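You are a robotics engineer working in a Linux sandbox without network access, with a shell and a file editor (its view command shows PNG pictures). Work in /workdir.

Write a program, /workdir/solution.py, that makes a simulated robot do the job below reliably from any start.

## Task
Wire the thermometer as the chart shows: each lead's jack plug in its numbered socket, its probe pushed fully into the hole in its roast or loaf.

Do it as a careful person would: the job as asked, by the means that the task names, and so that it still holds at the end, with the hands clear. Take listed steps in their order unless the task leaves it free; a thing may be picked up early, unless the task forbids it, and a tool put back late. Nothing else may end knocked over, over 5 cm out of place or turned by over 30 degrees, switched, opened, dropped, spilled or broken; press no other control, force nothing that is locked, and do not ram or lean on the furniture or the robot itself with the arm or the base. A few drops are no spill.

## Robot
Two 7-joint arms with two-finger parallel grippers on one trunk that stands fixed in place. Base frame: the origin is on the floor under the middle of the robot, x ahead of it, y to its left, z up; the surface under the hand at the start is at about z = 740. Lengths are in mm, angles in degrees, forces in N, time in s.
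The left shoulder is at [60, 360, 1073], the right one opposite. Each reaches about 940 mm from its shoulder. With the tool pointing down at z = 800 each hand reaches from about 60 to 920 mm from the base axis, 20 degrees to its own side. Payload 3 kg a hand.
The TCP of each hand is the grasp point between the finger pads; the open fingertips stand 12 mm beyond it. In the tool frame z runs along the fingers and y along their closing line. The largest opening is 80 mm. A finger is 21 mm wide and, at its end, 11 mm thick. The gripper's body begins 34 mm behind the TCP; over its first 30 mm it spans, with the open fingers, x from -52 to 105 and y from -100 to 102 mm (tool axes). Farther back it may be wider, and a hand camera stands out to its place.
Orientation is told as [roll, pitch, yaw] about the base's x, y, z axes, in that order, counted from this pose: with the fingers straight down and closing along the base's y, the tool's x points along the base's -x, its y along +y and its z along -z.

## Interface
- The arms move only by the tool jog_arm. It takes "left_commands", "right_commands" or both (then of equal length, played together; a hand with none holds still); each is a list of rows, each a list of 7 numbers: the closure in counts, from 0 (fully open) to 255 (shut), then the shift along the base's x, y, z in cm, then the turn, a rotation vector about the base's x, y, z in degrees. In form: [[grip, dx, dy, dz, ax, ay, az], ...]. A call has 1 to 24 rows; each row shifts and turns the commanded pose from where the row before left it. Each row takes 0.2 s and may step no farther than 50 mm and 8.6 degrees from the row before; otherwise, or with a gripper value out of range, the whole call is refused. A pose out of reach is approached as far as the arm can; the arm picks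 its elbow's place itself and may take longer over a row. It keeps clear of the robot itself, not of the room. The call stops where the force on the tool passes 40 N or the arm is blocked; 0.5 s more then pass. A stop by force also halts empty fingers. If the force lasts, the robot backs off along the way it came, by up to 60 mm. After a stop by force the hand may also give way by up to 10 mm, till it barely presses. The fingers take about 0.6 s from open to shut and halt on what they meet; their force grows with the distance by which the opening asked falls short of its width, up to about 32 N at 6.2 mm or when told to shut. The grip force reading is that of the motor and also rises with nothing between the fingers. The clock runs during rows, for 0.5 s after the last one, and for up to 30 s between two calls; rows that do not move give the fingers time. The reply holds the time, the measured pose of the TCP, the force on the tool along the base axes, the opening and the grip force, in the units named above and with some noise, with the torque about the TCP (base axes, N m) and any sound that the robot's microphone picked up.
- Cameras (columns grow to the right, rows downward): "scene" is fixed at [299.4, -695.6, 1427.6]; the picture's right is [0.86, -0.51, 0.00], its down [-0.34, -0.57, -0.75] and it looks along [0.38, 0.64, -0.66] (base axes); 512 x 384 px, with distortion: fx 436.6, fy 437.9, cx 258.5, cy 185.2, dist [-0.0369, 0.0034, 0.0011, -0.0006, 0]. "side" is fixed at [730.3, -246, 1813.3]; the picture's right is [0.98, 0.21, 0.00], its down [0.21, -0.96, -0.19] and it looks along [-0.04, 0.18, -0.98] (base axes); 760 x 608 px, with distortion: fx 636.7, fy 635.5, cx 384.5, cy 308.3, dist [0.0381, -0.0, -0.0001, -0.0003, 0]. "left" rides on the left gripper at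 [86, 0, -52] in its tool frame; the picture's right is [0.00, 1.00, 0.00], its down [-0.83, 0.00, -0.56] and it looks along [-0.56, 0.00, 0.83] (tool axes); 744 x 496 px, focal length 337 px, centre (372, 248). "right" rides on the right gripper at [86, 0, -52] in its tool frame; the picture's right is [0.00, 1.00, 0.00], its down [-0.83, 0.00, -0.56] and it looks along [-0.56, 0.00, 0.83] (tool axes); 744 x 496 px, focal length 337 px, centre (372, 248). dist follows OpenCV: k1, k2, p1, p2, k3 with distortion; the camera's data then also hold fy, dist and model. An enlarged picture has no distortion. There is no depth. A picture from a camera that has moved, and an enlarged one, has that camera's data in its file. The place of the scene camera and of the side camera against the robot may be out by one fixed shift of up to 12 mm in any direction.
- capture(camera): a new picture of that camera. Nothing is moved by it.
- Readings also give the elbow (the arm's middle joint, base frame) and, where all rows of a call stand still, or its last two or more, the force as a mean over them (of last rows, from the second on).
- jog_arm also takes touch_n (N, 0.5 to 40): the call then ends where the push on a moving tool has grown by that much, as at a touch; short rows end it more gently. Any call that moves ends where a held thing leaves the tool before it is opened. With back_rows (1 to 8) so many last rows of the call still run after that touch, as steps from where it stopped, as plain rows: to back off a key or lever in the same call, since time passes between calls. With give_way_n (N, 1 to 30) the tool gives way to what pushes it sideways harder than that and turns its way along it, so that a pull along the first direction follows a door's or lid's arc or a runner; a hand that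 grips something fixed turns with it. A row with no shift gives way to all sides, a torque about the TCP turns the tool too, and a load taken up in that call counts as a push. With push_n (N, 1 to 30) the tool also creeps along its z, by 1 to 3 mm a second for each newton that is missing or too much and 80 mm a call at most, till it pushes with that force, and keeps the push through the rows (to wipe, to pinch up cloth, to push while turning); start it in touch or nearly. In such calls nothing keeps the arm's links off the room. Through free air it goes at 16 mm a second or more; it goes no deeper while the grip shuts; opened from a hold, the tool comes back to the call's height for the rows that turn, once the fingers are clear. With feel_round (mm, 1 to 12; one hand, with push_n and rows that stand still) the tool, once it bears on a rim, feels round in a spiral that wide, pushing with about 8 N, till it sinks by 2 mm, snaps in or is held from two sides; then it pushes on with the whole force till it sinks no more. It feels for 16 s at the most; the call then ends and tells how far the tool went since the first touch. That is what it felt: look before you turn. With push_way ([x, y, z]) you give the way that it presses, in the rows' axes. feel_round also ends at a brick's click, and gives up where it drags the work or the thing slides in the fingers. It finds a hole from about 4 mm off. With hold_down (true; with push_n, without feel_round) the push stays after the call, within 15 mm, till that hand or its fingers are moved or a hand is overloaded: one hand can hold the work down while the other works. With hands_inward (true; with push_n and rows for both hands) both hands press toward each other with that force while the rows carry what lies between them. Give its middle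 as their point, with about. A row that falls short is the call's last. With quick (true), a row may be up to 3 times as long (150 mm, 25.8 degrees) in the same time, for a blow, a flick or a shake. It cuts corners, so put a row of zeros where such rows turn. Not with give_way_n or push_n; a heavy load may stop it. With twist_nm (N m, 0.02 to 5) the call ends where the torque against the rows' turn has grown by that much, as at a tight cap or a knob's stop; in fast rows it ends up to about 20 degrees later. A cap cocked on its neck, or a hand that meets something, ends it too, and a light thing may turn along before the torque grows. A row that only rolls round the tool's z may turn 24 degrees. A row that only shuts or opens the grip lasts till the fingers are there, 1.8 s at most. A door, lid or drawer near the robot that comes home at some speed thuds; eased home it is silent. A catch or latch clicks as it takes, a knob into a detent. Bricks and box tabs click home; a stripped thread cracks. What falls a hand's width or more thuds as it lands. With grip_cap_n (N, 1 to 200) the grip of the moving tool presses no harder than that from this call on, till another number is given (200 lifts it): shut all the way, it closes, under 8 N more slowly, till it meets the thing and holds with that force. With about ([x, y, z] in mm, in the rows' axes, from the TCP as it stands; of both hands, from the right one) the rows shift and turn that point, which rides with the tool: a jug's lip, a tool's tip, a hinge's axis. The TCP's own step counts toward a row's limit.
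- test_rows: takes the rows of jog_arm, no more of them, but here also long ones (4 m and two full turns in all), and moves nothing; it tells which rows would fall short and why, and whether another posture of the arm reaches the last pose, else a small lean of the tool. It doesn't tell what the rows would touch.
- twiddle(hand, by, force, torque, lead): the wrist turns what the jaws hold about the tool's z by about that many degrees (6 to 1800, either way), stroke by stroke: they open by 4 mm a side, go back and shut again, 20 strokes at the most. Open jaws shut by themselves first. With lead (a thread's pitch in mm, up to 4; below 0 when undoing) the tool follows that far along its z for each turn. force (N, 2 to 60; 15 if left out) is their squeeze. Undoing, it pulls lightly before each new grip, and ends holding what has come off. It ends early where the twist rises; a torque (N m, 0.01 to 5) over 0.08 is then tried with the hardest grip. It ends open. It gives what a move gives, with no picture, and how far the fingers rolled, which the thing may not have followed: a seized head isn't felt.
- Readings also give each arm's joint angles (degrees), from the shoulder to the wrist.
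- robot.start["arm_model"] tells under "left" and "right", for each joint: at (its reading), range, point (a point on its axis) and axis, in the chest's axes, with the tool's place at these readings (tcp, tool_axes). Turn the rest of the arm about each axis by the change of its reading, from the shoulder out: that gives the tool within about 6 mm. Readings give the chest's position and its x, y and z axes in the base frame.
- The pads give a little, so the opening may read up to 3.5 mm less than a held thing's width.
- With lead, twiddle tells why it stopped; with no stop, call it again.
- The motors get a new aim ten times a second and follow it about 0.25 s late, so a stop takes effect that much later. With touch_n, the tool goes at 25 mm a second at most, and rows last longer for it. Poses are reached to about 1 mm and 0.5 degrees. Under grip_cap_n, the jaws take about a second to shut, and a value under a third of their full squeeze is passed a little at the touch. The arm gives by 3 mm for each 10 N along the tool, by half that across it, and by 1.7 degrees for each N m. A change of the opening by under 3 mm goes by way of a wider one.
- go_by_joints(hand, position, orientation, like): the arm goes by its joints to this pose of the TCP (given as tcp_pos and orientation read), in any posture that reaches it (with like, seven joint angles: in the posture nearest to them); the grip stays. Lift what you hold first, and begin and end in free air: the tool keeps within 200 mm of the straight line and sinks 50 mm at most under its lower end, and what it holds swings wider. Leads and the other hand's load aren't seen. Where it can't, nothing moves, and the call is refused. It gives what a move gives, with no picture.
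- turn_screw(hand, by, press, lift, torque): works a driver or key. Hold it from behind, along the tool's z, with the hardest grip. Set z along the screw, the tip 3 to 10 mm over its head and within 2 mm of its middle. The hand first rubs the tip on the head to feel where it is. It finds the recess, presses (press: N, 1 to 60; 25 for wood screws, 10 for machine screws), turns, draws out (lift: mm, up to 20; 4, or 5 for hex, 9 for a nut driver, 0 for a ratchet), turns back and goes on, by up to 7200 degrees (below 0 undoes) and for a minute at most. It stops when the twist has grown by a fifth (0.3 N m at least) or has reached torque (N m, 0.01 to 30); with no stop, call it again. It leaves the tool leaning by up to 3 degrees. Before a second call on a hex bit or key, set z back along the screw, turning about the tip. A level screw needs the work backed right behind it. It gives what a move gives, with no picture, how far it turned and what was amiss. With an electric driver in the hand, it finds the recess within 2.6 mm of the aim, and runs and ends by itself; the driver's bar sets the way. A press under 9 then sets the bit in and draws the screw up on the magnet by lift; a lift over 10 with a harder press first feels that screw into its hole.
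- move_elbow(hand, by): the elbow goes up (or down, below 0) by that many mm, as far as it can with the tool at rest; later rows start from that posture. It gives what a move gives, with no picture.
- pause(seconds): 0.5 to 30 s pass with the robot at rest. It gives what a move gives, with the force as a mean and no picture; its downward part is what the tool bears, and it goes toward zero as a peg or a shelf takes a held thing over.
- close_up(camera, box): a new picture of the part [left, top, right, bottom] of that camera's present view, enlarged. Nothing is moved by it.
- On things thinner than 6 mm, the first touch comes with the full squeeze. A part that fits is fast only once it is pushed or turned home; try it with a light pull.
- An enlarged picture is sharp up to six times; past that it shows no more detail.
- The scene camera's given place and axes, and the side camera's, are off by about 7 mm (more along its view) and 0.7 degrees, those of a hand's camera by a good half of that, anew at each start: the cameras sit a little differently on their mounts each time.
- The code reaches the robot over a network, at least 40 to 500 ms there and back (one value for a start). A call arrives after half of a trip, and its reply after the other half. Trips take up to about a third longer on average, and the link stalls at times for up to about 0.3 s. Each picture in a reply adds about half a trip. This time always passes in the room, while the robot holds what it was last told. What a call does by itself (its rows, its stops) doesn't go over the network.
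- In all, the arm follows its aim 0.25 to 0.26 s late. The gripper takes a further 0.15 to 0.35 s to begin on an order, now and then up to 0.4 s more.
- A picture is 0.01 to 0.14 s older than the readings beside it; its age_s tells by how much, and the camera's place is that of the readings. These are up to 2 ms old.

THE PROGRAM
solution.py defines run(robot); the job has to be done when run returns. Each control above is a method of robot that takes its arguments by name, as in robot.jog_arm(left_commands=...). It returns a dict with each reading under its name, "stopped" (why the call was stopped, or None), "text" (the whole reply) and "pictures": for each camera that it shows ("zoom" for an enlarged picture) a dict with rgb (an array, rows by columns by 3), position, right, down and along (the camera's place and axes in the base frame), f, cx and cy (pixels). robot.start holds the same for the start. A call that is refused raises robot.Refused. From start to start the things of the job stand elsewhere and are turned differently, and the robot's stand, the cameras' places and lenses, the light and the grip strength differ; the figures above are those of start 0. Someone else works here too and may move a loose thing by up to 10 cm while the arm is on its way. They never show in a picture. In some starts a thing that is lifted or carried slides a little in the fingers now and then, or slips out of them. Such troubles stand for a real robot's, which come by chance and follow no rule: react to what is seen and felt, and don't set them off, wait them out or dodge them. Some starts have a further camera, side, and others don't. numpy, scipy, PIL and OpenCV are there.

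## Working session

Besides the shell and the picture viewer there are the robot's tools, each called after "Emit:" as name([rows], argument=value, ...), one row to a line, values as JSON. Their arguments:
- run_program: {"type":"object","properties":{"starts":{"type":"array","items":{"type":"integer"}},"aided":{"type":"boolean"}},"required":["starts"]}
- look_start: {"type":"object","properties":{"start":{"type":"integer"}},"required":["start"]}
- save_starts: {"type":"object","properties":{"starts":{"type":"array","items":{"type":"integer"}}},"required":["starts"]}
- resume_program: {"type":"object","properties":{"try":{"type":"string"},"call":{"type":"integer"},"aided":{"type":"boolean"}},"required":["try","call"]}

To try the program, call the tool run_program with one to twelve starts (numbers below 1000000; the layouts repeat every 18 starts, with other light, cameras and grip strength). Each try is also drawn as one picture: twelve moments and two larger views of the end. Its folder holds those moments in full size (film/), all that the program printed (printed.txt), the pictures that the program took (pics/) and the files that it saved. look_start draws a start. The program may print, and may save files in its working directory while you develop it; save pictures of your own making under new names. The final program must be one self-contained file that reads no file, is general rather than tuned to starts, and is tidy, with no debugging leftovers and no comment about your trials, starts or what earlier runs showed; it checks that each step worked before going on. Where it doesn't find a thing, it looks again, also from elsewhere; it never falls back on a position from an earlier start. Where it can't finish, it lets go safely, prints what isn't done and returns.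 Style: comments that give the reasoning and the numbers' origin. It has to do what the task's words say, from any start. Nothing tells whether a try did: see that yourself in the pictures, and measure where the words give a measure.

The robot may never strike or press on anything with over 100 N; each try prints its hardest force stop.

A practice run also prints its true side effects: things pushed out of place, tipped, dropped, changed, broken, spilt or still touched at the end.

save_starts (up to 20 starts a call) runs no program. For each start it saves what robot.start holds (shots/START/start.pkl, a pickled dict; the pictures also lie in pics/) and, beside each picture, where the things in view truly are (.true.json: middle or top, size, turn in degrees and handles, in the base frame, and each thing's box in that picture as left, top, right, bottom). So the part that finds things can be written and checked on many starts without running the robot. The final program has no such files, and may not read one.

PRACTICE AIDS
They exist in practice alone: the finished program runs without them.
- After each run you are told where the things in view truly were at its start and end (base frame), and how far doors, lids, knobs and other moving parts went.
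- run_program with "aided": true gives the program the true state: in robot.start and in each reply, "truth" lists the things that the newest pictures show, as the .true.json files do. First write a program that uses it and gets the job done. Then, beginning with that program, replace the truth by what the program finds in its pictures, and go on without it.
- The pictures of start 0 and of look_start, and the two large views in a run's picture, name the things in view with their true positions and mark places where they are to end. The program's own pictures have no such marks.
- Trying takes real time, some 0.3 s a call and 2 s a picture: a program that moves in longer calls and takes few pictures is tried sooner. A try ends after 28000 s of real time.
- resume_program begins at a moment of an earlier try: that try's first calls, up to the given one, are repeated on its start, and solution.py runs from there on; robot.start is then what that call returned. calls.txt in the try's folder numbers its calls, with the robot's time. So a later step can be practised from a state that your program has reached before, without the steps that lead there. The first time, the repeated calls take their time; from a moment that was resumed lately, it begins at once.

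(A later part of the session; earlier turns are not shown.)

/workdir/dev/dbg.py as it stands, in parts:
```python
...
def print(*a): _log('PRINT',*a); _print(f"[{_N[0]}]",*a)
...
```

Emit:
run_program(starts=[73,54,56,57,60,61,62,64,65,67,68,69], aided=true)

```text
start 73: the program ran to its end; ended at 1325 s after 677 calls; force stops 0; side effects: none; picture: runs/032_start73/film.png
truly, at the start (base frame, mm): blue probe lead middle [651.0, -66.0, 743.0]; blue jack plug middle [644.0, 199.0, 746.0], turned 172.0 degrees; blue probe middle [664.0, -354.0, 747.0], turned -10.0 degrees; yellow probe lead middle [540.0, 64.0, 742.0]; yellow jack plug middle [532.0, -207.0, 746.0], turned 180.0 degrees; yellow probe middle [551.0, 359.0, 747.0], turned -3.0 degrees; green probe lead middle [690.0, 83.0, 742.0]; green jack plug middle [716.0, -186.0, 746.0], turned -173.0 degrees; green probe middle [668.0, 377.0, 747.0], turned -4.0 degrees; red probe lead middle [659.0, 55.0, 743.0]; red jack plug middle [711.0, 319.0, 746.0], turned 174.0 degrees; red probe middle [615.0, -237.0, 747.0], turned -11.0 degrees; grey thermometer middle [787.0, 9.0, 804.0], turned -83.0 degrees
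truly, at the end (base frame, mm): blue probe lead middle [610.0, -92.0, 759.0]; blue jack plug middle [721.0, 59.0, 788.0], turned -43.0 degrees; blue probe middle [764.0, -187.0, 785.0], turned -88.0 degrees; yellow probe lead middle [596.0, 83.0, 759.0]; yellow jack plug middle [726.0, 21.0, 788.0], turned -114.0 degrees; yellow probe middle [752.0, 194.0, 785.0], turned -90.0 degrees; green probe lead middle [630.0, 141.0, 759.0]; green jack plug middle [729.0, -17.0, 788.0], turned 98.0 degrees; green probe middle [753.0, 333.0, 785.0], turned -90.0 degrees; red probe lead middle [644.0, -141.0, 763.0]; red jack plug middle [733.0, -54.0, 788.0], turned -84.0 degrees; red probe middle [770.0, -327.0, 785.0], turned -88.0 degrees; beef roast middle [836.0, 332.0, 786.0], turned -91.0 degrees; bread loaf middle [842.0, 192.0, 794.0], turned -91.0 degrees; meat loaf middle [857.0, -324.0, 780.0], turned -88.0 degrees; pork roast middle [850.0, -184.0, 782.0], turned -88.0 degrees
[12] FAKE sockets (0, 76)
[43] yellow plug: its place is not where it was seen
[332] green plug: it slipped out of the fingers
[397] FAKE hole (0, 60)
[426] yellow probe: its place is not where it was seen
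[677] All four leads are wired.
16:s-yl 57:s-yl 122:m-yr 141:s-bl 206:m-rr 225:r-rl 238:s-rl 297:r-gl 309:r-gl 322:s-gl 346:s-gl 397:s-yr 438:s-yr 486:r-br 499:s-br 556:s-rr 610:r-gr 623:s-gr

start 54: the program ran to its end; ended at 1393 s after 710 calls; force stops 0; side effects: none; picture: runs/032_start54/film.png
truly, at the start (base frame, mm): blue probe lead middle [671.0, -105.0, 742.0]; blue jack plug middle [672.0, 166.0, 746.0], turned -179.0 degrees; blue probe middle [675.0, -401.0, 747.0], turned -1.0 degrees; yellow probe lead middle [606.0, 49.0, 743.0]; yellow jack plug middle [569.0, -220.0, 746.0], turned -103.0 degrees; yellow probe middle [647.0, 341.0, 747.0], turned -9.0 degrees; green probe lead middle [662.0, -2.0, 744.0]; green jack plug middle [693.0, -263.0, 746.0], turned 169.0 degrees; green probe middle [600.0, 286.0, 747.0], turned 3.0 degrees; red probe lead middle [565.0, -77.0, 742.0]; red jack plug middle [543.0, 193.0, 746.0], turned -174.0 degrees; red probe middle [588.0, -372.0, 747.0], turned 4.0 degrees; bread loaf middle [868.0, 164.0, 794.0], turned -84.0 degrees; beef roast middle [846.0, 302.0, 786.0], turned -84.0 degrees; grey thermometer middle [813.0, -40.0, 804.0], turned -90.0 degrees
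truly, at the end (base frame, mm): blue probe lead middle [629.0, -88.0, 756.0]; blue jack plug middle [751.0, 17.0, 788.0], turned -88.0 degrees; blue probe middle [773.0, -238.0, 785.0], turned -101.0 degrees; yellow probe lead middle [658.0, 64.0, 758.0]; yellow jack plug middle [752.0, -21.0, 788.0], turned 72.0 degrees; yellow probe middle [791.0, 156.0, 785.0], turned 96.0 degrees; green probe lead middle [657.0, 93.0, 759.0]; green jack plug middle [752.0, -59.0, 788.0], turned 90.0 degrees; green probe middle [791.0, 294.0, 785.0], turned -83.0 degrees; red probe lead middle [642.0, -180.0, 764.0]; red jack plug middle [751.0, -97.0, 788.0], turned -57.0 degrees; red probe middle [760.0, -376.0, 785.0], turned -40.0 degrees; meat loaf middle [845.0, -393.0, 780.0], turned -101.0 degrees; pork roast middle [856.0, -253.0, 782.0], turned -100.0 degrees; beef roast middle [872.0, 303.0, 786.0], turned -84.0 degrees; bread loaf middle [880.0, 165.0, 794.0], turned -84.0 degrees
[12] FAKE sockets (45, 20)
[37] blue plug: it caught on something while it was carried
[331] FAKE hole (-50, -30)
[361] yellow probe: its place is not where it was seen
[625] red probe: it did not snap home
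[710] All four leads are wired.
16:s-bl 51:s-rl 117:s-yl 183:s-bl 247:r-gl 260:s-gl 318:r-yr 331:s-yr 373:s-yr 437:s-gr 497:r-br 510:s-br 563:s-rr 635:s-rr

start 56: the program ran to its end; ended at 1261 s after 635 calls; force stops 0; side effects: none; picture: runs/032_start56/film.png
truly, at the start (base frame, mm): blue probe lead middle [642.0, 82.0, 743.0]; blue jack plug middle [644.0, 354.0, 746.0], turned -179.0 degrees; blue probe middle [633.0, -213.0, 747.0], turned -89.0 degrees; yellow probe lead middle [571.0, 109.0, 742.0]; yellow jack plug middle [559.0, -162.0, 746.0], turned 179.0 degrees; yellow probe middle [584.0, 405.0, 747.0], turned -3.0 degrees; green probe lead middle [701.0, 127.0, 742.0]; green jack plug middle [706.0, -143.0, 746.0], turned -177.0 degrees; green probe middle [696.0, 423.0, 747.0], turned 0.0 degrees; red probe lead middle [628.0, -88.0, 742.0]; red jack plug middle [582.0, 179.0, 746.0], turned -167.0 degrees; red probe middle [679.0, -379.0, 747.0], turned 9.0 degrees; pork roast middle [832.0, -135.0, 782.0], turned -87.0 degrees; meat loaf middle [841.0, -275.0, 780.0], turned -87.0 degrees; roasting tin middle [838.0, -205.0, 749.0], turned -87.0 degrees; bread loaf middle [838.0, 244.0, 794.0], turned -88.0 degrees
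truly, at the end (base frame, mm): blue probe lead middle [678.0, 0.0, 762.0]; blue jack plug middle [756.0, 109.0, 788.0], turned -85.0 degrees; blue probe middle [751.0, -139.0, 785.0], turned 93.0 degrees; yellow probe lead middle [610.0, 130.0, 759.0]; yellow jack plug middle [761.0, 71.0, 788.0], turned -92.0 degrees; yellow probe middle [752.0, 240.0, 785.0], turned -74.0 degrees; green probe lead middle [664.0, 170.0, 758.0]; green jack plug middle [764.0, 33.0, 788.0], turned -82.0 degrees; green probe middle [744.0, 381.0, 785.0], turned 63.0 degrees; red probe lead middle [636.0, -113.0, 757.0]; red jack plug middle [769.0, -4.0, 788.0], turned -83.0 degrees; red probe middle [755.0, -280.0, 785.0], turned -87.0 degrees; beef roast middle [827.0, 383.0, 786.0], turned -88.0 degrees; meat loaf middle [842.0, -275.0, 780.0], turned -87.0 degrees; bread loaf middle [842.0, 243.0, 794.0], turned -88.0 degrees; pork roast middle [835.0, -135.0, 782.0], turned -87.0 degrees
[12] FAKE sockets (0, 38)
[42] yellow plug: it stands before another socket
[355] FAKE hole (0, 60)
[382] yellow probe: its place is not where it was seen
[635] All four leads are wired.
16:s-yl 56:s-rl 121:s-yl 181:r-bl 194:s-bl 264:m-br 284:r-gl 297:s-gl 355:s-yr 394:s-br 450:s-yr 504:r-gr 517:s-gr 569:r-rr 581:s-rr

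start 57: the program ran to its end; ended at 1114 s after 610 calls; force stops 0; side effects: none; picture: runs/032_start57/film.png
truly, at the start (base frame, mm): blue probe lead middle [646.0, -23.0, 742.0]; blue jack plug middle [640.0, 248.0, 746.0], turned -177.0 degrees; blue probe middle [654.0, -319.0, 747.0], turned 1.0 degrees; yellow probe lead middle [595.0, 62.0, 742.0]; yellow jack plug middle [583.0, -209.0, 746.0], turned 179.0 degrees; yellow probe middle [610.0, 358.0, 747.0], turned -4.0 degrees; green probe lead middle [689.0, 56.0, 742.0]; green jack plug middle [680.0, -215.0, 746.0], turned 180.0 degrees; green probe middle [699.0, 352.0, 747.0], turned -3.0 degrees; red probe lead middle [563.0, -19.0, 742.0]; red jack plug middle [577.0, 251.0, 746.0], turned 179.0 degrees; red probe middle [548.0, -315.0, 747.0], turned -4.0 degrees; bread loaf middle [842.0, 208.0, 794.0], turned -86.0 degrees; beef roast middle [826.0, 348.0, 786.0], turned -86.0 degrees; roasting tin middle [835.0, 278.0, 749.0], turned -86.0 degrees; grey thermometer middle [813.0, 10.0, 804.0], turned -90.0 degrees
truly, at the end (base frame, mm): blue probe lead middle [629.0, -43.0, 759.0]; blue jack plug middle [755.0, 66.0, 788.0], turned -89.0 degrees; blue probe middle [774.0, -189.0, 785.0], turned -91.0 degrees; yellow probe lead middle [608.0, 97.0, 760.0]; yellow jack plug middle [755.0, 27.0, 788.0], turned -97.0 degrees; yellow probe middle [757.0, 202.0, 785.0], turned 80.0 degrees; green probe lead middle [657.0, 124.0, 761.0]; green jack plug middle [756.0, -11.0, 788.0], turned 116.0 degrees; green probe middle [744.0, 342.0, 785.0], turned -86.0 degrees; red probe lead middle [634.0, -164.0, 759.0]; red jack plug middle [757.0, -48.0, 788.0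], turned -35.0 degrees; red probe middle [771.0, -330.0, 785.0], turned 118.0 degrees; beef roast middle [827.0, 347.0, 786.0], turned -86.0 degrees; bread loaf middle [846.0, 208.0, 794.0], turned -86.0 degrees; meat loaf middle [858.0, -331.0, 780.0], turned -91.0 degrees; pork roast middle [858.0, -191.0, 782.0], turned -91.0 degrees
[12] FAKE sockets (-40, -55)
[44] blue plug: its place is not where it was seen
[337] FAKE hole (20, -80)
[365] yellow probe: its place is not where it was seen
[610] All four leads are wired.
16:s-bl 58:s-yl 114:s-rl 187:s-bl 255:r-gl 268:s-gl 337:s-yr 377:s-br 433:s-rr 479:s-yr 527:r-gr 539:m-gr 560:s-gr

start 60: the program ran to its end; ended at 1098 s after 582 calls; force stops 0; side effects: none; picture: runs/032_start60/film.png
truly, at the start (base frame, mm): blue probe lead middle [643.0, -60.0, 743.0]; blue jack plug middle [633.0, 210.0, 746.0], turned -177.0 degrees; blue probe middle [670.0, -354.0, 747.0], turned 3.0 degrees; yellow probe lead middle [608.0, 81.0, 742.0]; yellow jack plug middle [624.0, -189.0, 746.0], turned -174.0 degrees; yellow probe middle [592.0, 377.0, 747.0], turned 2.0 degrees; green probe lead middle [646.0, -19.0, 742.0]; green jack plug middle [634.0, -287.0, 746.0], turned -176.0 degrees; green probe middle [672.0, 274.0, 747.0], turned -6.0 degrees; red probe lead middle [583.0, -85.0, 742.0]; red jack plug middle [580.0, 186.0, 746.0], turned -177.0 degrees; red probe middle [587.0, -381.0, 747.0], turned 0.0 degrees; pork roast middle [830.0, -173.0, 782.0], turned -88.0 degrees; grey thermometer middle [815.0, 8.0, 804.0], turned -91.0 degrees
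truly, at the end (base frame, mm): blue probe lead middle [626.0, -44.0, 758.0]; blue jack plug middle [765.0, 74.0, 788.0], turned -96.0 degrees; blue probe middle [746.0, -177.0, 785.0], turned -88.0 degrees; yellow probe lead middle [624.0, 103.0, 760.0]; yellow jack plug middle [762.0, 36.0, 788.0], turned -125.0 degrees; yellow probe middle [782.0, 197.0, 785.0], turned -79.0 degrees; green probe lead middle [646.0, 134.0, 760.0]; green jack plug middle [756.0, -2.0, 788.0], turned -101.0 degrees; green probe middle [768.0, 329.0, 785.0], turned -84.0 degrees; red probe lead middle [617.0, -164.0, 759.0]; red jack plug middle [753.0, -40.0, 788.0], turned -95.0 degrees; red probe middle [751.0, -317.0, 785.0], turned -88.0 degrees; meat loaf middle [838.0, -313.0, 780.0], turned -88.0 degrees; beef roast middle [851.0, 337.0, 786.0], turned -84.0 degrees; pork roast middle [830.0, -173.0, 782.0], turned -88.0 degrees; bread loaf middle [871.0, 204.0, 794.0], turned -85.0 degrees
[12] FAKE sockets (0, -76)
[46] blue plug: it stands before another socket
[292] FAKE hole (50, 0)
[319] yellow probe: its place is not where it was seen
[582] All four leads are wired.
16:s-bl 60:s-gl 119:s-yl 175:s-rl 236:s-bl 292:s-yr 331:s-yr 397:r-br 410:s-br 463:s-rr 516:r-gr 529:s-gr

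start 61: the program ran to its end; ended at 3076 s after 1426 calls; force stops 0; side effects: none; picture: runs/032_start61/film.png
truly, at the start (base frame, mm): blue probe lead middle [623.0, 105.0, 742.0]; blue jack plug middle [606.0, 374.0, 746.0], turned -172.0 degrees; blue probe middle [650.0, -189.0, 747.0], turned 3.0 degrees; yellow probe lead middle [542.0, 108.0, 742.0]; yellow jack plug middle [547.0, -163.0, 746.0], turned -177.0 degrees; yellow probe middle [536.0, 404.0, 747.0], turned 0.0 degrees; green probe lead middle [680.0, 108.0, 742.0]; green jack plug middle [683.0, -163.0, 746.0], turned -178.0 degrees; green probe middle [677.0, 404.0, 747.0], turned 0.0 degrees; red probe lead middle [632.0, 20.0, 743.0]; red jack plug middle [660.0, 282.0, 746.0], turned -163.0 degrees; red probe middle [589.0, -271.0, 747.0], turned -10.0 degrees; bread loaf middle [826.0, 207.0, 794.0], turned -90.0 degrees; beef roast middle [820.0, 347.0, 786.0], turned -90.0 degrees; roasting tin middle [824.0, 277.0, 749.0], turned -90.0 degrees; small trussed chicken middle [628.0, 574.0, 785.0], turned -90.0 degrees
truly, at the end (base frame, mm): blue probe lead middle [685.0, -39.0, 768.0]; blue jack plug middle [760.0, 65.0, 788.0], turned -89.0 degrees; blue probe middle [767.0, -188.0, 785.0], turned -85.0 degrees; yellow probe lead middle [623.0, 78.0, 758.0]; yellow jack plug middle [762.0, 27.0, 788.0], turned -88.0 degrees; yellow probe middle [747.0, 209.0, 785.0], turned -91.0 degrees; green probe lead middle [679.0, 132.0, 759.0]; green jack plug middle [764.0, -11.0, 788.0], turned -88.0 degrees; green probe middle [765.0, 348.0, 785.0], turned -57.0 degrees; red probe lead middle [698.0, -132.0, 763.0]; red jack plug middle [764.0,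 -49.0, 788.0], turned -89.0 degrees; red probe middle [781.0, -320.0, 785.0], turned 96.0 degrees; bread loaf middle [837.0, 207.0, 794.0], turned -91.0 degrees; beef roast middle [847.0, 347.0, 786.0], turned -91.0 degrees; pork roast middle [851.0, -179.0, 782.0], turned -84.0 degrees; roasting tin middle [828.0, 277.0, 749.0], turned -91.0 degrees
[12] FAKE sockets (0, 38)
[66] blue plug: its place is not where it was seen
[230] blue plug: the pin did not find the socket
[453] green plug: it did not snap home
[512] green plug: it can't be made out in the fingers
[591] blue plug: its place is not where it was seen
[618] green plug: it can't be made out in the fingers
[726] green plug: its place is not where it was seen
[746] green plug: it is not where it was seen
[786] green plug: its place is not where it was seen
[829] green plug: its place is not where it was seen
[869] green plug: its place is not where it was seen
[924] green plug: its place is not where it was seen
[1061] FAKE hole (-50, -30)
[1127] yellow probe: it could not be lined up
[1426] All four leads are wired.
16:m-yr 37:s-bl 80:s-yl 135:s-bl 244:r-rl 257:m-br 279:m-br 300:s-rl 369:r-gl 382:s-gl 467:m-br 486:r-bl 498:s-gl 532:m-bl 557:s-bl 605:s-gl 632:s-bl 698:s-gl 740:s-gl 759:s-gl 800:s-gl 843:s-gl 883:r-gl 896:s-gl 938:r-gl 951:s-gl 1061:s-yr 1139:s-rr 1216:s-yr 1270:r-gr 1283:s-gr 1351:m-br 1370:s-br

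start 62: the program ran to its end; ended at 1049 s after 615 calls; force stops 0; side effects: none; picture: runs/032_start62/film.png
truly, at the start (base frame, mm): blue probe lead middle [647.0, 11.0, 742.0]; blue jack plug middle [650.0, 282.0, 746.0], turned -179.0 degrees; blue probe middle [645.0, -285.0, 747.0], turned -1.0 degrees; yellow probe lead middle [549.0, 6.0, 742.0]; yellow jack plug middle [547.0, -265.0, 746.0], turned 180.0 degrees; yellow probe middle [553.0, 302.0, 747.0], turned -1.0 degrees; green probe lead middle [686.0, -111.0, 742.0]; green jack plug middle [696.0, -382.0, 746.0], turned -176.0 degrees; green probe middle [676.0, 185.0, 747.0], turned 1.0 degrees; red probe lead middle [571.0, -135.0, 742.0]; red jack plug middle [540.0, 134.0, 746.0], turned -85.0 degrees; red probe middle [603.0, -429.0, 747.0], turned 5.0 degrees; bread loaf middle [842.0, 151.0, 794.0], turned -94.0 degrees; pork roast middle [849.0, -227.0, 782.0], turned -84.0 degrees; beef roast middle [845.0, 291.0, 786.0], turned -94.0 degrees; meat loaf middle [866.0, -365.0, 780.0], turned -84.0 degrees
truly, at the end (base frame, mm): blue probe lead middle [651.0, -70.0, 765.0]; blue jack plug middle [766.0, 10.0, 788.0], turned -80.0 degrees; blue probe middle [765.0, -236.0, 785.0], turned -84.0 degrees; yellow probe lead middle [637.0, 16.0, 759.0]; yellow jack plug middle [772.0, -28.0, 788.0], turned 114.0 degrees; yellow probe middle [762.0, 154.0, 785.0], turned -76.0 degrees; green probe lead middle [677.0, 90.0, 758.0]; green jack plug middle [779.0, -65.0, 788.0], turned -79.0 degrees; green probe middle [764.0, 297.0, 785.0], turned 55.0 degrees; red probe lead middle [662.0, -207.0, 759.0]; red jack plug middle [786.0, -102.0, 788.0],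 turned -81.0 degrees; red probe middle [779.0, -375.0, 785.0], turned 101.0 degrees; beef roast middle [847.0, 291.0, 786.0], turned -94.0 degrees; bread loaf middle [851.0, 148.0, 794.0], turned -94.0 degrees; pork roast middle [849.0, -226.0, 782.0], turned -84.0 degrees; meat loaf middle [867.0, -365.0, 780.0], turned -84.0 degrees
[12] FAKE sockets (0, 76)
[45] blue plug: its place is not where it was seen
[324] FAKE hole (0, 60)
[365] blue probe: its place is not where it was seen
[615] All four leads are wired.
16:s-bl 59:s-yl 115:s-rl 197:s-bl 256:r-gl 269:s-gl 324:s-br 377:s-rr 436:s-gr 492:s-yr 563:s-br

start 64: the program ran to its end; ended at 1323 s after 704 calls; force stops 0; side effects: none; picture: runs/032_start64/film.png
truly, at the start (base frame, mm): blue probe lead middle [659.0, -19.0, 742.0]; blue jack plug middle [662.0, 252.0, 746.0], turned -179.0 degrees; blue probe middle [657.0, -315.0, 747.0], turned -1.0 degrees; yellow probe lead middle [553.0, 119.0, 742.0]; yellow jack plug middle [535.0, -151.0, 746.0], turned 178.0 degrees; yellow probe middle [573.0, 414.0, 747.0], turned -5.0 degrees; green probe lead middle [679.0, 111.0, 742.0]; green jack plug middle [669.0, -160.0, 746.0], turned 180.0 degrees; green probe middle [690.0, 406.0, 747.0], turned -3.0 degrees; red probe lead middle [569.0, -19.0, 742.0]; red jack plug middle [590.0, 251.0, 746.0], turned 178.0 degrees; red probe middle [547.0, -314.0, 747.0], turned -5.0 degrees; meat loaf middle [823.0, -266.0, 780.0], turned -90.0 degrees; pork roast middle [820.0, -126.0, 782.0], turned -90.0 degrees; roasting tin middle [823.0, -196.0, 749.0], turned -90.0 degrees; bread loaf middle [825.0, 244.0, 794.0], turned -90.0 degrees
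truly, at the end (base frame, mm): blue probe lead middle [633.0, -7.0, 759.0]; blue jack plug middle [787.0, 127.0, 788.0], turned -93.0 degrees; blue probe middle [737.0, -126.0, 785.0], turned -90.0 degrees; yellow probe lead middle [615.0, 144.0, 759.0]; yellow jack plug middle [784.0, 89.0, 788.0], turned -98.0 degrees; yellow probe middle [739.0, 245.0, 785.0], turned -85.0 degrees; green probe lead middle [656.0, 184.0, 760.0]; green jack plug middle [783.0, 51.0, 788.0], turned 178.0 degrees; green probe middle [736.0, 385.0, 785.0], turned -90.0 degrees; red probe lead middle [640.0, -85.0, 759.0]; red jack plug middle [780.0, 13.0, 788.0], turned -93.0 degrees; red probe middle [742.0, -266.0, 785.0], turned -90.0 degrees; beef roast middle [820.0, 384.0, 786.0], turned -90.0 degrees; meat loaf middle [829.0, -266.0, 780.0], turned -90.0 degrees; pork roast middle [821.0, -126.0, 782.0], turned -90.0 degrees; bread loaf middle [828.0, 244.0, 794.0], turned -91.0 degrees
[12] FAKE sockets (0, -76)
[43] yellow plug: its place is not where it was seen
[276] blue plug: it did not snap home
[427] FAKE hole (50, 0)
[454] yellow probe: its place is not where it was seen
[704] All four leads are wired.
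16:s-yl 57:s-rl 121:s-yl 184:r-bl 197:s-bl 290:s-bl 358:r-gl 371:s-gl 427:s-yr 466:s-yr 522:r-br 535:s-br 583:s-rr 638:r-gr 650:s-gr

start 65: the program ran to its end; ended at 1328 s after 590 calls; force stops 0; side effects: none; picture: runs/032_start65/film.png
truly, at the start (base frame, mm): blue probe lead middle [650.0, 39.0, 742.0]; blue jack plug middle [644.0, 310.0, 746.0], turned -177.0 degrees; blue probe middle [657.0, -257.0, 747.0], turned 0.0 degrees; yellow probe lead middle [616.0, 107.0, 742.0]; yellow jack plug middle [626.0, -164.0, 746.0], turned -177.0 degrees; yellow probe middle [605.0, 403.0, 747.0], turned 1.0 degrees; green probe lead middle [684.0, 20.0, 742.0]; green jack plug middle [693.0, -250.0, 746.0], turned -176.0 degrees; green probe middle [675.0, 316.0, 747.0], turned 1.0 degrees; red probe lead middle [578.0, -60.0, 742.0]; red jack plug middle [602.0, 210.0, 746.0], turned 175.0 degrees; red probe middle [548.0, -355.0, 747.0], turned -7.0 degrees; meat loaf middle [839.0, -333.0, 780.0], turned -99.0 degrees; beef roast middle [818.0, 346.0, 786.0], turned -84.0 degrees; bread loaf middle [841.0, 208.0, 794.0], turned -84.0 degrees; pork roast middle [858.0, -195.0, 782.0], turned -99.0 degrees
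truly, at the end (base frame, mm): blue probe lead middle [646.0, -2.0, 763.0]; blue jack plug middle [745.0, 69.0, 788.0], turned -85.0 degrees; blue probe middle [778.0, -182.0, 785.0], turned -99.0 degrees; yellow probe lead middle [610.0, 85.0, 761.0]; yellow jack plug middle [748.0, 31.0, 788.0], turned -86.0 degrees; yellow probe middle [755.0, 197.0, 785.0], turned -83.0 degrees; green probe lead middle [654.0, 134.0, 759.0]; green jack plug middle [750.0, -7.0, 788.0], turned 67.0 degrees; green probe middle [737.0, 337.0, 785.0], turned -162.0 degrees; red probe lead middle [633.0, -136.0, 757.0]; red jack plug middle [752.0, -45.0, 788.0], turned -55.0 degrees; red probe middle [754.0, -320.0, 785.0], turned -103.0 degrees; beef roast middle [819.0, 346.0, 786.0], turned -84.0 degrees; bread loaf middle [844.0, 207.0, 794.0], turned -83.0 degrees; meat loaf middle [840.0, -334.0, 780.0], turned -99.0 degrees; roasting tin middle [831.0, 277.0, 749.0], turned -84.0 degrees
[12] FAKE sockets (0, 76)
[46] yellow plug: its place is not where it was seen
[336] FAKE hole (-50, -30)
[363] yellow probe: its place is not where it was seen
[590] All four leads are wired.
16:s-yl 60:s-rl 117:s-yl 176:r-bl 188:s-bl 248:m-br 267:r-gl 280:s-gl 336:s-yr 375:s-br 430:s-rr 478:s-yr 524:r-gr 537:s-gr

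start 67: the program ran to its end; ended at 1158 s after 591 calls; force stops 0; side effects: none; picture: runs/032_start67/film.png
truly, at the start (base frame, mm): blue probe lead middle [652.0, -31.0, 743.0]; blue jack plug middle [661.0, 238.0, 746.0], turned -90.0 degrees; blue probe middle [662.0, -325.0, 747.0], turned -1.0 degrees; yellow probe lead middle [559.0, -2.0, 742.0]; yellow jack plug middle [558.0, -273.0, 746.0], turned -179.0 degrees; yellow probe middle [562.0, 294.0, 747.0], turned -1.0 degrees; green probe lead middle [659.0, 44.0, 743.0]; green jack plug middle [676.0, -225.0, 746.0], turned -174.0 degrees; green probe middle [647.0, 338.0, 747.0], turned 0.0 degrees; red probe lead middle [585.0, -102.0, 742.0]; red jack plug middle [611.0, 168.0, 746.0], turned 176.0 degrees; red probe middle [556.0, -397.0, 747.0], turned -6.0 degrees; bread loaf middle [853.0, 201.0, 794.0], turned -81.0 degrees; beef roast middle [825.0, 338.0, 786.0], turned -81.0 degrees; grey thermometer middle [825.0, 8.0, 804.0], turned -91.0 degrees; roasting tin middle [840.0, 270.0, 749.0], turned -81.0 degrees
truly, at the end (base frame, mm): blue probe lead middle [638.0, -35.0, 758.0]; blue jack plug middle [763.0, 66.0, 788.0], turned -61.0 degrees; blue probe middle [765.0, -176.0, 785.0], turned -94.0 degrees; yellow probe lead middle [621.0, 72.0, 760.0]; yellow jack plug middle [764.0, 28.0, 788.0], turned 133.0 degrees; yellow probe middle [768.0, 188.0, 785.0], turned 39.0 degrees; green probe lead middle [644.0, 117.0, 761.0]; green jack plug middle [762.0, -10.0, 788.0], turned 95.0 degrees; green probe middle [743.0, 326.0, 785.0], turned -81.0 degrees; red probe lead middle [636.0, -133.0, 763.0]; red jack plug middle [762.0, -48.0, 788.0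], turned 79.0 degrees; red probe middle [754.0, -315.0, 785.0], turned -95.0 degrees; beef roast middle [825.0, 338.0, 786.0], turned -81.0 degrees; meat loaf middle [841.0, -322.0, 780.0], turned -94.0 degrees; bread loaf middle [857.0, 201.0, 794.0], turned -81.0 degrees; pork roast middle [850.0, -182.0, 782.0], turned -94.0 degrees
[12] FAKE sockets (-40, -55)
[46] red plug: its place is not where it was seen
[334] FAKE hole (-50, -30)
[362] yellow probe: its place is not where it was seen
[591] All four leads are wired.
16:s-rl 60:s-yl 121:s-rl 186:r-bl 199:s-bl 262:r-gl 275:s-gl 334:s-yr 374:s-br 429:s-rr 480:s-yr 531:r-gr 544:s-gr

start 68: the program ran to its end; ended at 1175 s after 571 calls; force stops 0; side effects: none; picture: runs/032_start68/film.png
truly, at the start (base frame, mm): blue probe lead middle [629.0, 76.0, 742.0]; blue jack plug middle [629.0, 347.0, 746.0], turned -178.0 degrees; blue probe middle [631.0, -220.0, 747.0], turned -1.0 degrees; yellow probe lead middle [542.0, 28.0, 742.0]; yellow jack plug middle [538.0, -243.0, 746.0], turned -179.0 degrees; yellow probe middle [548.0, 324.0, 747.0], turned -2.0 degrees; green probe lead middle [660.0, -67.0, 742.0]; green jack plug middle [644.0, -337.0, 746.0], turned 178.0 degrees; green probe middle [679.0, 229.0, 747.0], turned -4.0 degrees; red probe lead middle [580.0, -92.0, 742.0]; red jack plug middle [579.0, 179.0, 746.0], turned -178.0 degrees; red probe middle [582.0, -388.0, 747.0], turned -1.0 degrees; bread loaf middle [861.0, 160.0, 794.0], turned -83.0 degrees; grey thermometer middle [785.0, -36.0, 804.0], turned -83.0 degrees; beef roast middle [837.0, 299.0, 786.0], turned -83.0 degrees; roasting tin middle [850.0, 230.0, 749.0], turned -83.0 degrees
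truly, at the end (base frame, mm): blue probe lead middle [605.0, -96.0, 761.0]; blue jack plug middle [717.0, 13.0, 788.0], turned -83.0 degrees; blue probe middle [763.0, -239.0, 785.0], turned 90.0 degrees; yellow probe lead middle [610.0, 23.0, 759.0]; yellow jack plug middle [721.0, -25.0, 788.0], turned 119.0 degrees; yellow probe middle [780.0, 148.0, 785.0], turned -82.0 degrees; green probe lead middle [646.0, 85.0, 759.0]; green jack plug middle [727.0, -63.0, 788.0], turned -89.0 degrees; green probe middle [780.0, 290.0, 785.0], turned -83.0 degrees; red probe lead middle [629.0, -199.0, 761.0]; red jack plug middle [731.0, -101.0, 788.0], turned 98.0 degrees; red probe middle [763.0, -379.0, 785.0], turned -102.0 degrees; meat loaf middle [850.0, -379.0, 780.0], turned -90.0 degrees; pork roast middle [847.0, -239.0, 782.0], turned -90.0 degrees; beef roast middle [861.0, 299.0, 786.0], turned -83.0 degrees; bread loaf middle [870.0, 160.0, 794.0], turned -83.0 degrees
[12] FAKE sockets (0, -38)
[47] blue plug: it stands before another socket
[308] FAKE hole (20, -80)
[335] yellow probe: its place is not where it was seen
[571] All four leads are wired.
16:s-bl 61:s-yl 119:s-gl 186:s-rl 246:s-bl 308:s-yr 347:s-br 401:s-rr 450:s-yr 505:r-gr 518:s-gr

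start 69: the program ran to its end; ended at 1233 s after 631 calls; force stops 0; side effects: none; picture: runs/032_start69/film.png
truly, at the start (base frame, mm): blue probe lead middle [652.0, 102.0, 742.0]; blue jack plug middle [650.0, 373.0, 746.0], turned -178.0 degrees; blue probe middle [656.0, -194.0, 747.0], turned 0.0 degrees; yellow probe lead middle [559.0, 176.0, 742.0]; yellow jack plug middle [576.0, -94.0, 746.0], turned -175.0 degrees; yellow probe middle [542.0, 472.0, 747.0], turned 3.0 degrees; green probe lead middle [709.0, 152.0, 742.0]; green jack plug middle [696.0, -119.0, 746.0], turned 179.0 degrees; green probe middle [724.0, 447.0, 747.0], turned -4.0 degrees; red probe lead middle [604.0, 37.0, 742.0]; red jack plug middle [618.0, 307.0, 746.0], turned 179.0 degrees; red probe middle [588.0, -259.0, 747.0], turned -4.0 degrees; pork roast middle [838.0, -84.0, 782.0], turned -94.0 degrees; grey thermometer middle [813.0, 110.0, 804.0], turned -90.0 degrees; meat loaf middle [831.0, -224.0, 780.0], turned -94.0 degrees; bread loaf middle [861.0, 302.0, 794.0], turned -92.0 degrees
truly, at the end (base frame, mm): blue probe lead middle [617.0, 53.0, 760.0]; blue jack plug middle [752.0, 166.0, 788.0], turned -88.0 degrees; blue probe middle [754.0, -78.0, 785.0], turned -94.0 degrees; yellow probe lead middle [613.0, 214.0, 760.0]; yellow jack plug middle [752.0, 128.0, 788.0], turned -107.0 degrees; yellow probe middle [772.0, 306.0, 785.0], turned -91.0 degrees; green probe lead middle [667.0, 241.0, 759.0]; green jack plug middle [753.0, 90.0, 788.0], turned 91.0 degrees; green probe middle [779.0, 446.0, 785.0], turned -93.0 degrees; red probe lead middle [623.0, -42.0, 761.0]; red jack plug middle [752.0, 52.0, 788.0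], turned -88.0 degrees; red probe middle [745.0, -218.0, 785.0], turned -94.0 degrees; meat loaf middle [832.0, -224.0, 780.0], turned -94.0 degrees; pork roast middle [839.0, -84.0, 782.0], turned -94.0 degrees; beef roast middle [861.0, 442.0, 786.0], turned -92.0 degrees; bread loaf middle [862.0, 302.0, 794.0], turned -92.0 degrees
[14] FAKE sockets (0, 76)
[48] blue plug: its place is not where it was seen
[344] FAKE hole (0, 60)
[376] blue probe: its place is not where it was seen
[631] All four leads are wired.
18:s-bl 62:s-rl 127:s-yl 187:s-bl 254:r-gl 267:r-gl 280:s-gl 344:s-br 388:s-yr 439:s-br 499:s-rr 550:r-gr 562:m-gr 583:s-gr
```

```bash
cd /workdir && for r in runs/032_*; do echo $r $(grep -h SOCKET $r/log.txt | sed 's/.*SOCKET//' | tr -d ',' | tr '\n' ';'); done; python3 - <<'E'
import glob,re,numpy as np
for d in sorted(glob.glob('/workdir/runs/032_*')):
    out=[]
    for l in open(d+'/log.txt'):
        if 'AGAIN' in l:
            v=[np.array(list(map(float,x.split()))) for x in re.findall(r'\[([^\]]*)\]',l)[1:]]
            out.append('%.0f/%.0f'%(np.linalg.norm(v[0]),max(np.linalg.norm(x) for x in v[1:])))
    print(d[-7:],' '.join(out))
E
```

```text
runs/032_start54 3 [1 19 81 170]; 1 [79 129 68 26]; 0 [144 101 25 6]; 2 [7 19 77 50];
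runs/032_start56 1 [143 82 17 3]; 3 [2 3 16 37]; 1 [60 123 51 17]; 0 [147 105 22 1]; 2 [12 30 78 46];
runs/032_start57 1 [87 155 67 19]; 3 [2 23 79 141]; 0 [137 105 29 8]; 2 [12 26 84 45];
runs/032_start60 0 [19 56 152 72]; 2 [27 72 158 78]; 1 [61 131 64 29]; 3 [4 10 51 92]; 0 [88 58 12 4];
runs/032_start61 1 [72 149 67 25]; 0 [86 35 4 3]; 3 [2 3 24 69]; 2 [8 25 91 50]; 0 [115 67 9 7]; 2 [8 24 70 42];
runs/032_start62 1 [72 154 61 24]; 3 [4 16 46 72]; 0 [131 81 20 9]; 2 [9 34 80 53];
runs/032_start64 3 [6 9 16 22]; 1 [65 130 56 16]; 0 [58 30 4 3]; 0 [55 33 4 3]; 2 [23 46 97 44];
runs/032_start65 3 [4 25 89 170]; 1 [54 116 47 15]; 0 [147 105 25 6]; 2 [7 22 70 37];
runs/032_start67 1 [81 157 72 26]; 3 [2 25 76 137]; 0 [131 70 10 4]; 2 [7 30 86 44];
runs/032_start68 0 [76 149 54 19]; 1 [74 149 53 17]; 2 [22 49 124 61]; 3 [5 28 79 146]; 0 [102 63 13 5];
runs/032_start69 3 [2 20 88 165]; 1 [60 126 60 21]; 0 [130 73 13 3]; 2 [11 34 86 48];
runs/032_start73 1 [73 152 56 20]; 0 [142 79 14 8]; 3 [4 27 80 144]; 2 [11 25 77 45];
start54 49/2 1/4 2/3 2/2 0/1 0/58 0/2 0/2 0/3 0/14 0/0
start56 37/2 2/3 2/2 1/2 0/1 0/60 0/3 0/1 0/1 0/0
start57 67/2 1/2 2/3 2/6 0/3 0/81 0/3 0/2 0/2 0/0
start60 75/2 1/4 1/3 1/1 0/2 0/49 0/8 0/3 0/1 0/0
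start61 40/1 1/2 2/2 1/3 11/3 1/2 2/4 2/3 1/2 1/2 0/4 2/2 3/2 2/2 2/2 0/2 0/58 0/12 0/3 0/1 0/0
start62 76/5 2/5 13/2 3/4 0/5 0/59 0/1 0/3 0/1 0/0
start64 77/4 1/1 1/1 9/4 4/2 0/1 0/50 0/3 0/2 0/1 0/0
start65 76/4 1/4 0/2 2/2 0/2 0/59 0/1 0/2 0/2 0/0
start67 70/2 2/4 2/2 2/1 0/3 0/59 0/4 0/3 0/3 0/0
start68 37/1 2/1 1/2 1/2 0/2 0/84 0/5 0/1 0/2 0/0
start69 77/1 1/4 1/1 2/3 0/4 0/59 0/3 0/3 0/4 0/0
start73 76/1 2/4 2/5 1/4 2/2 0/1 0/61 0/2 0/1 0/1 0/0
```

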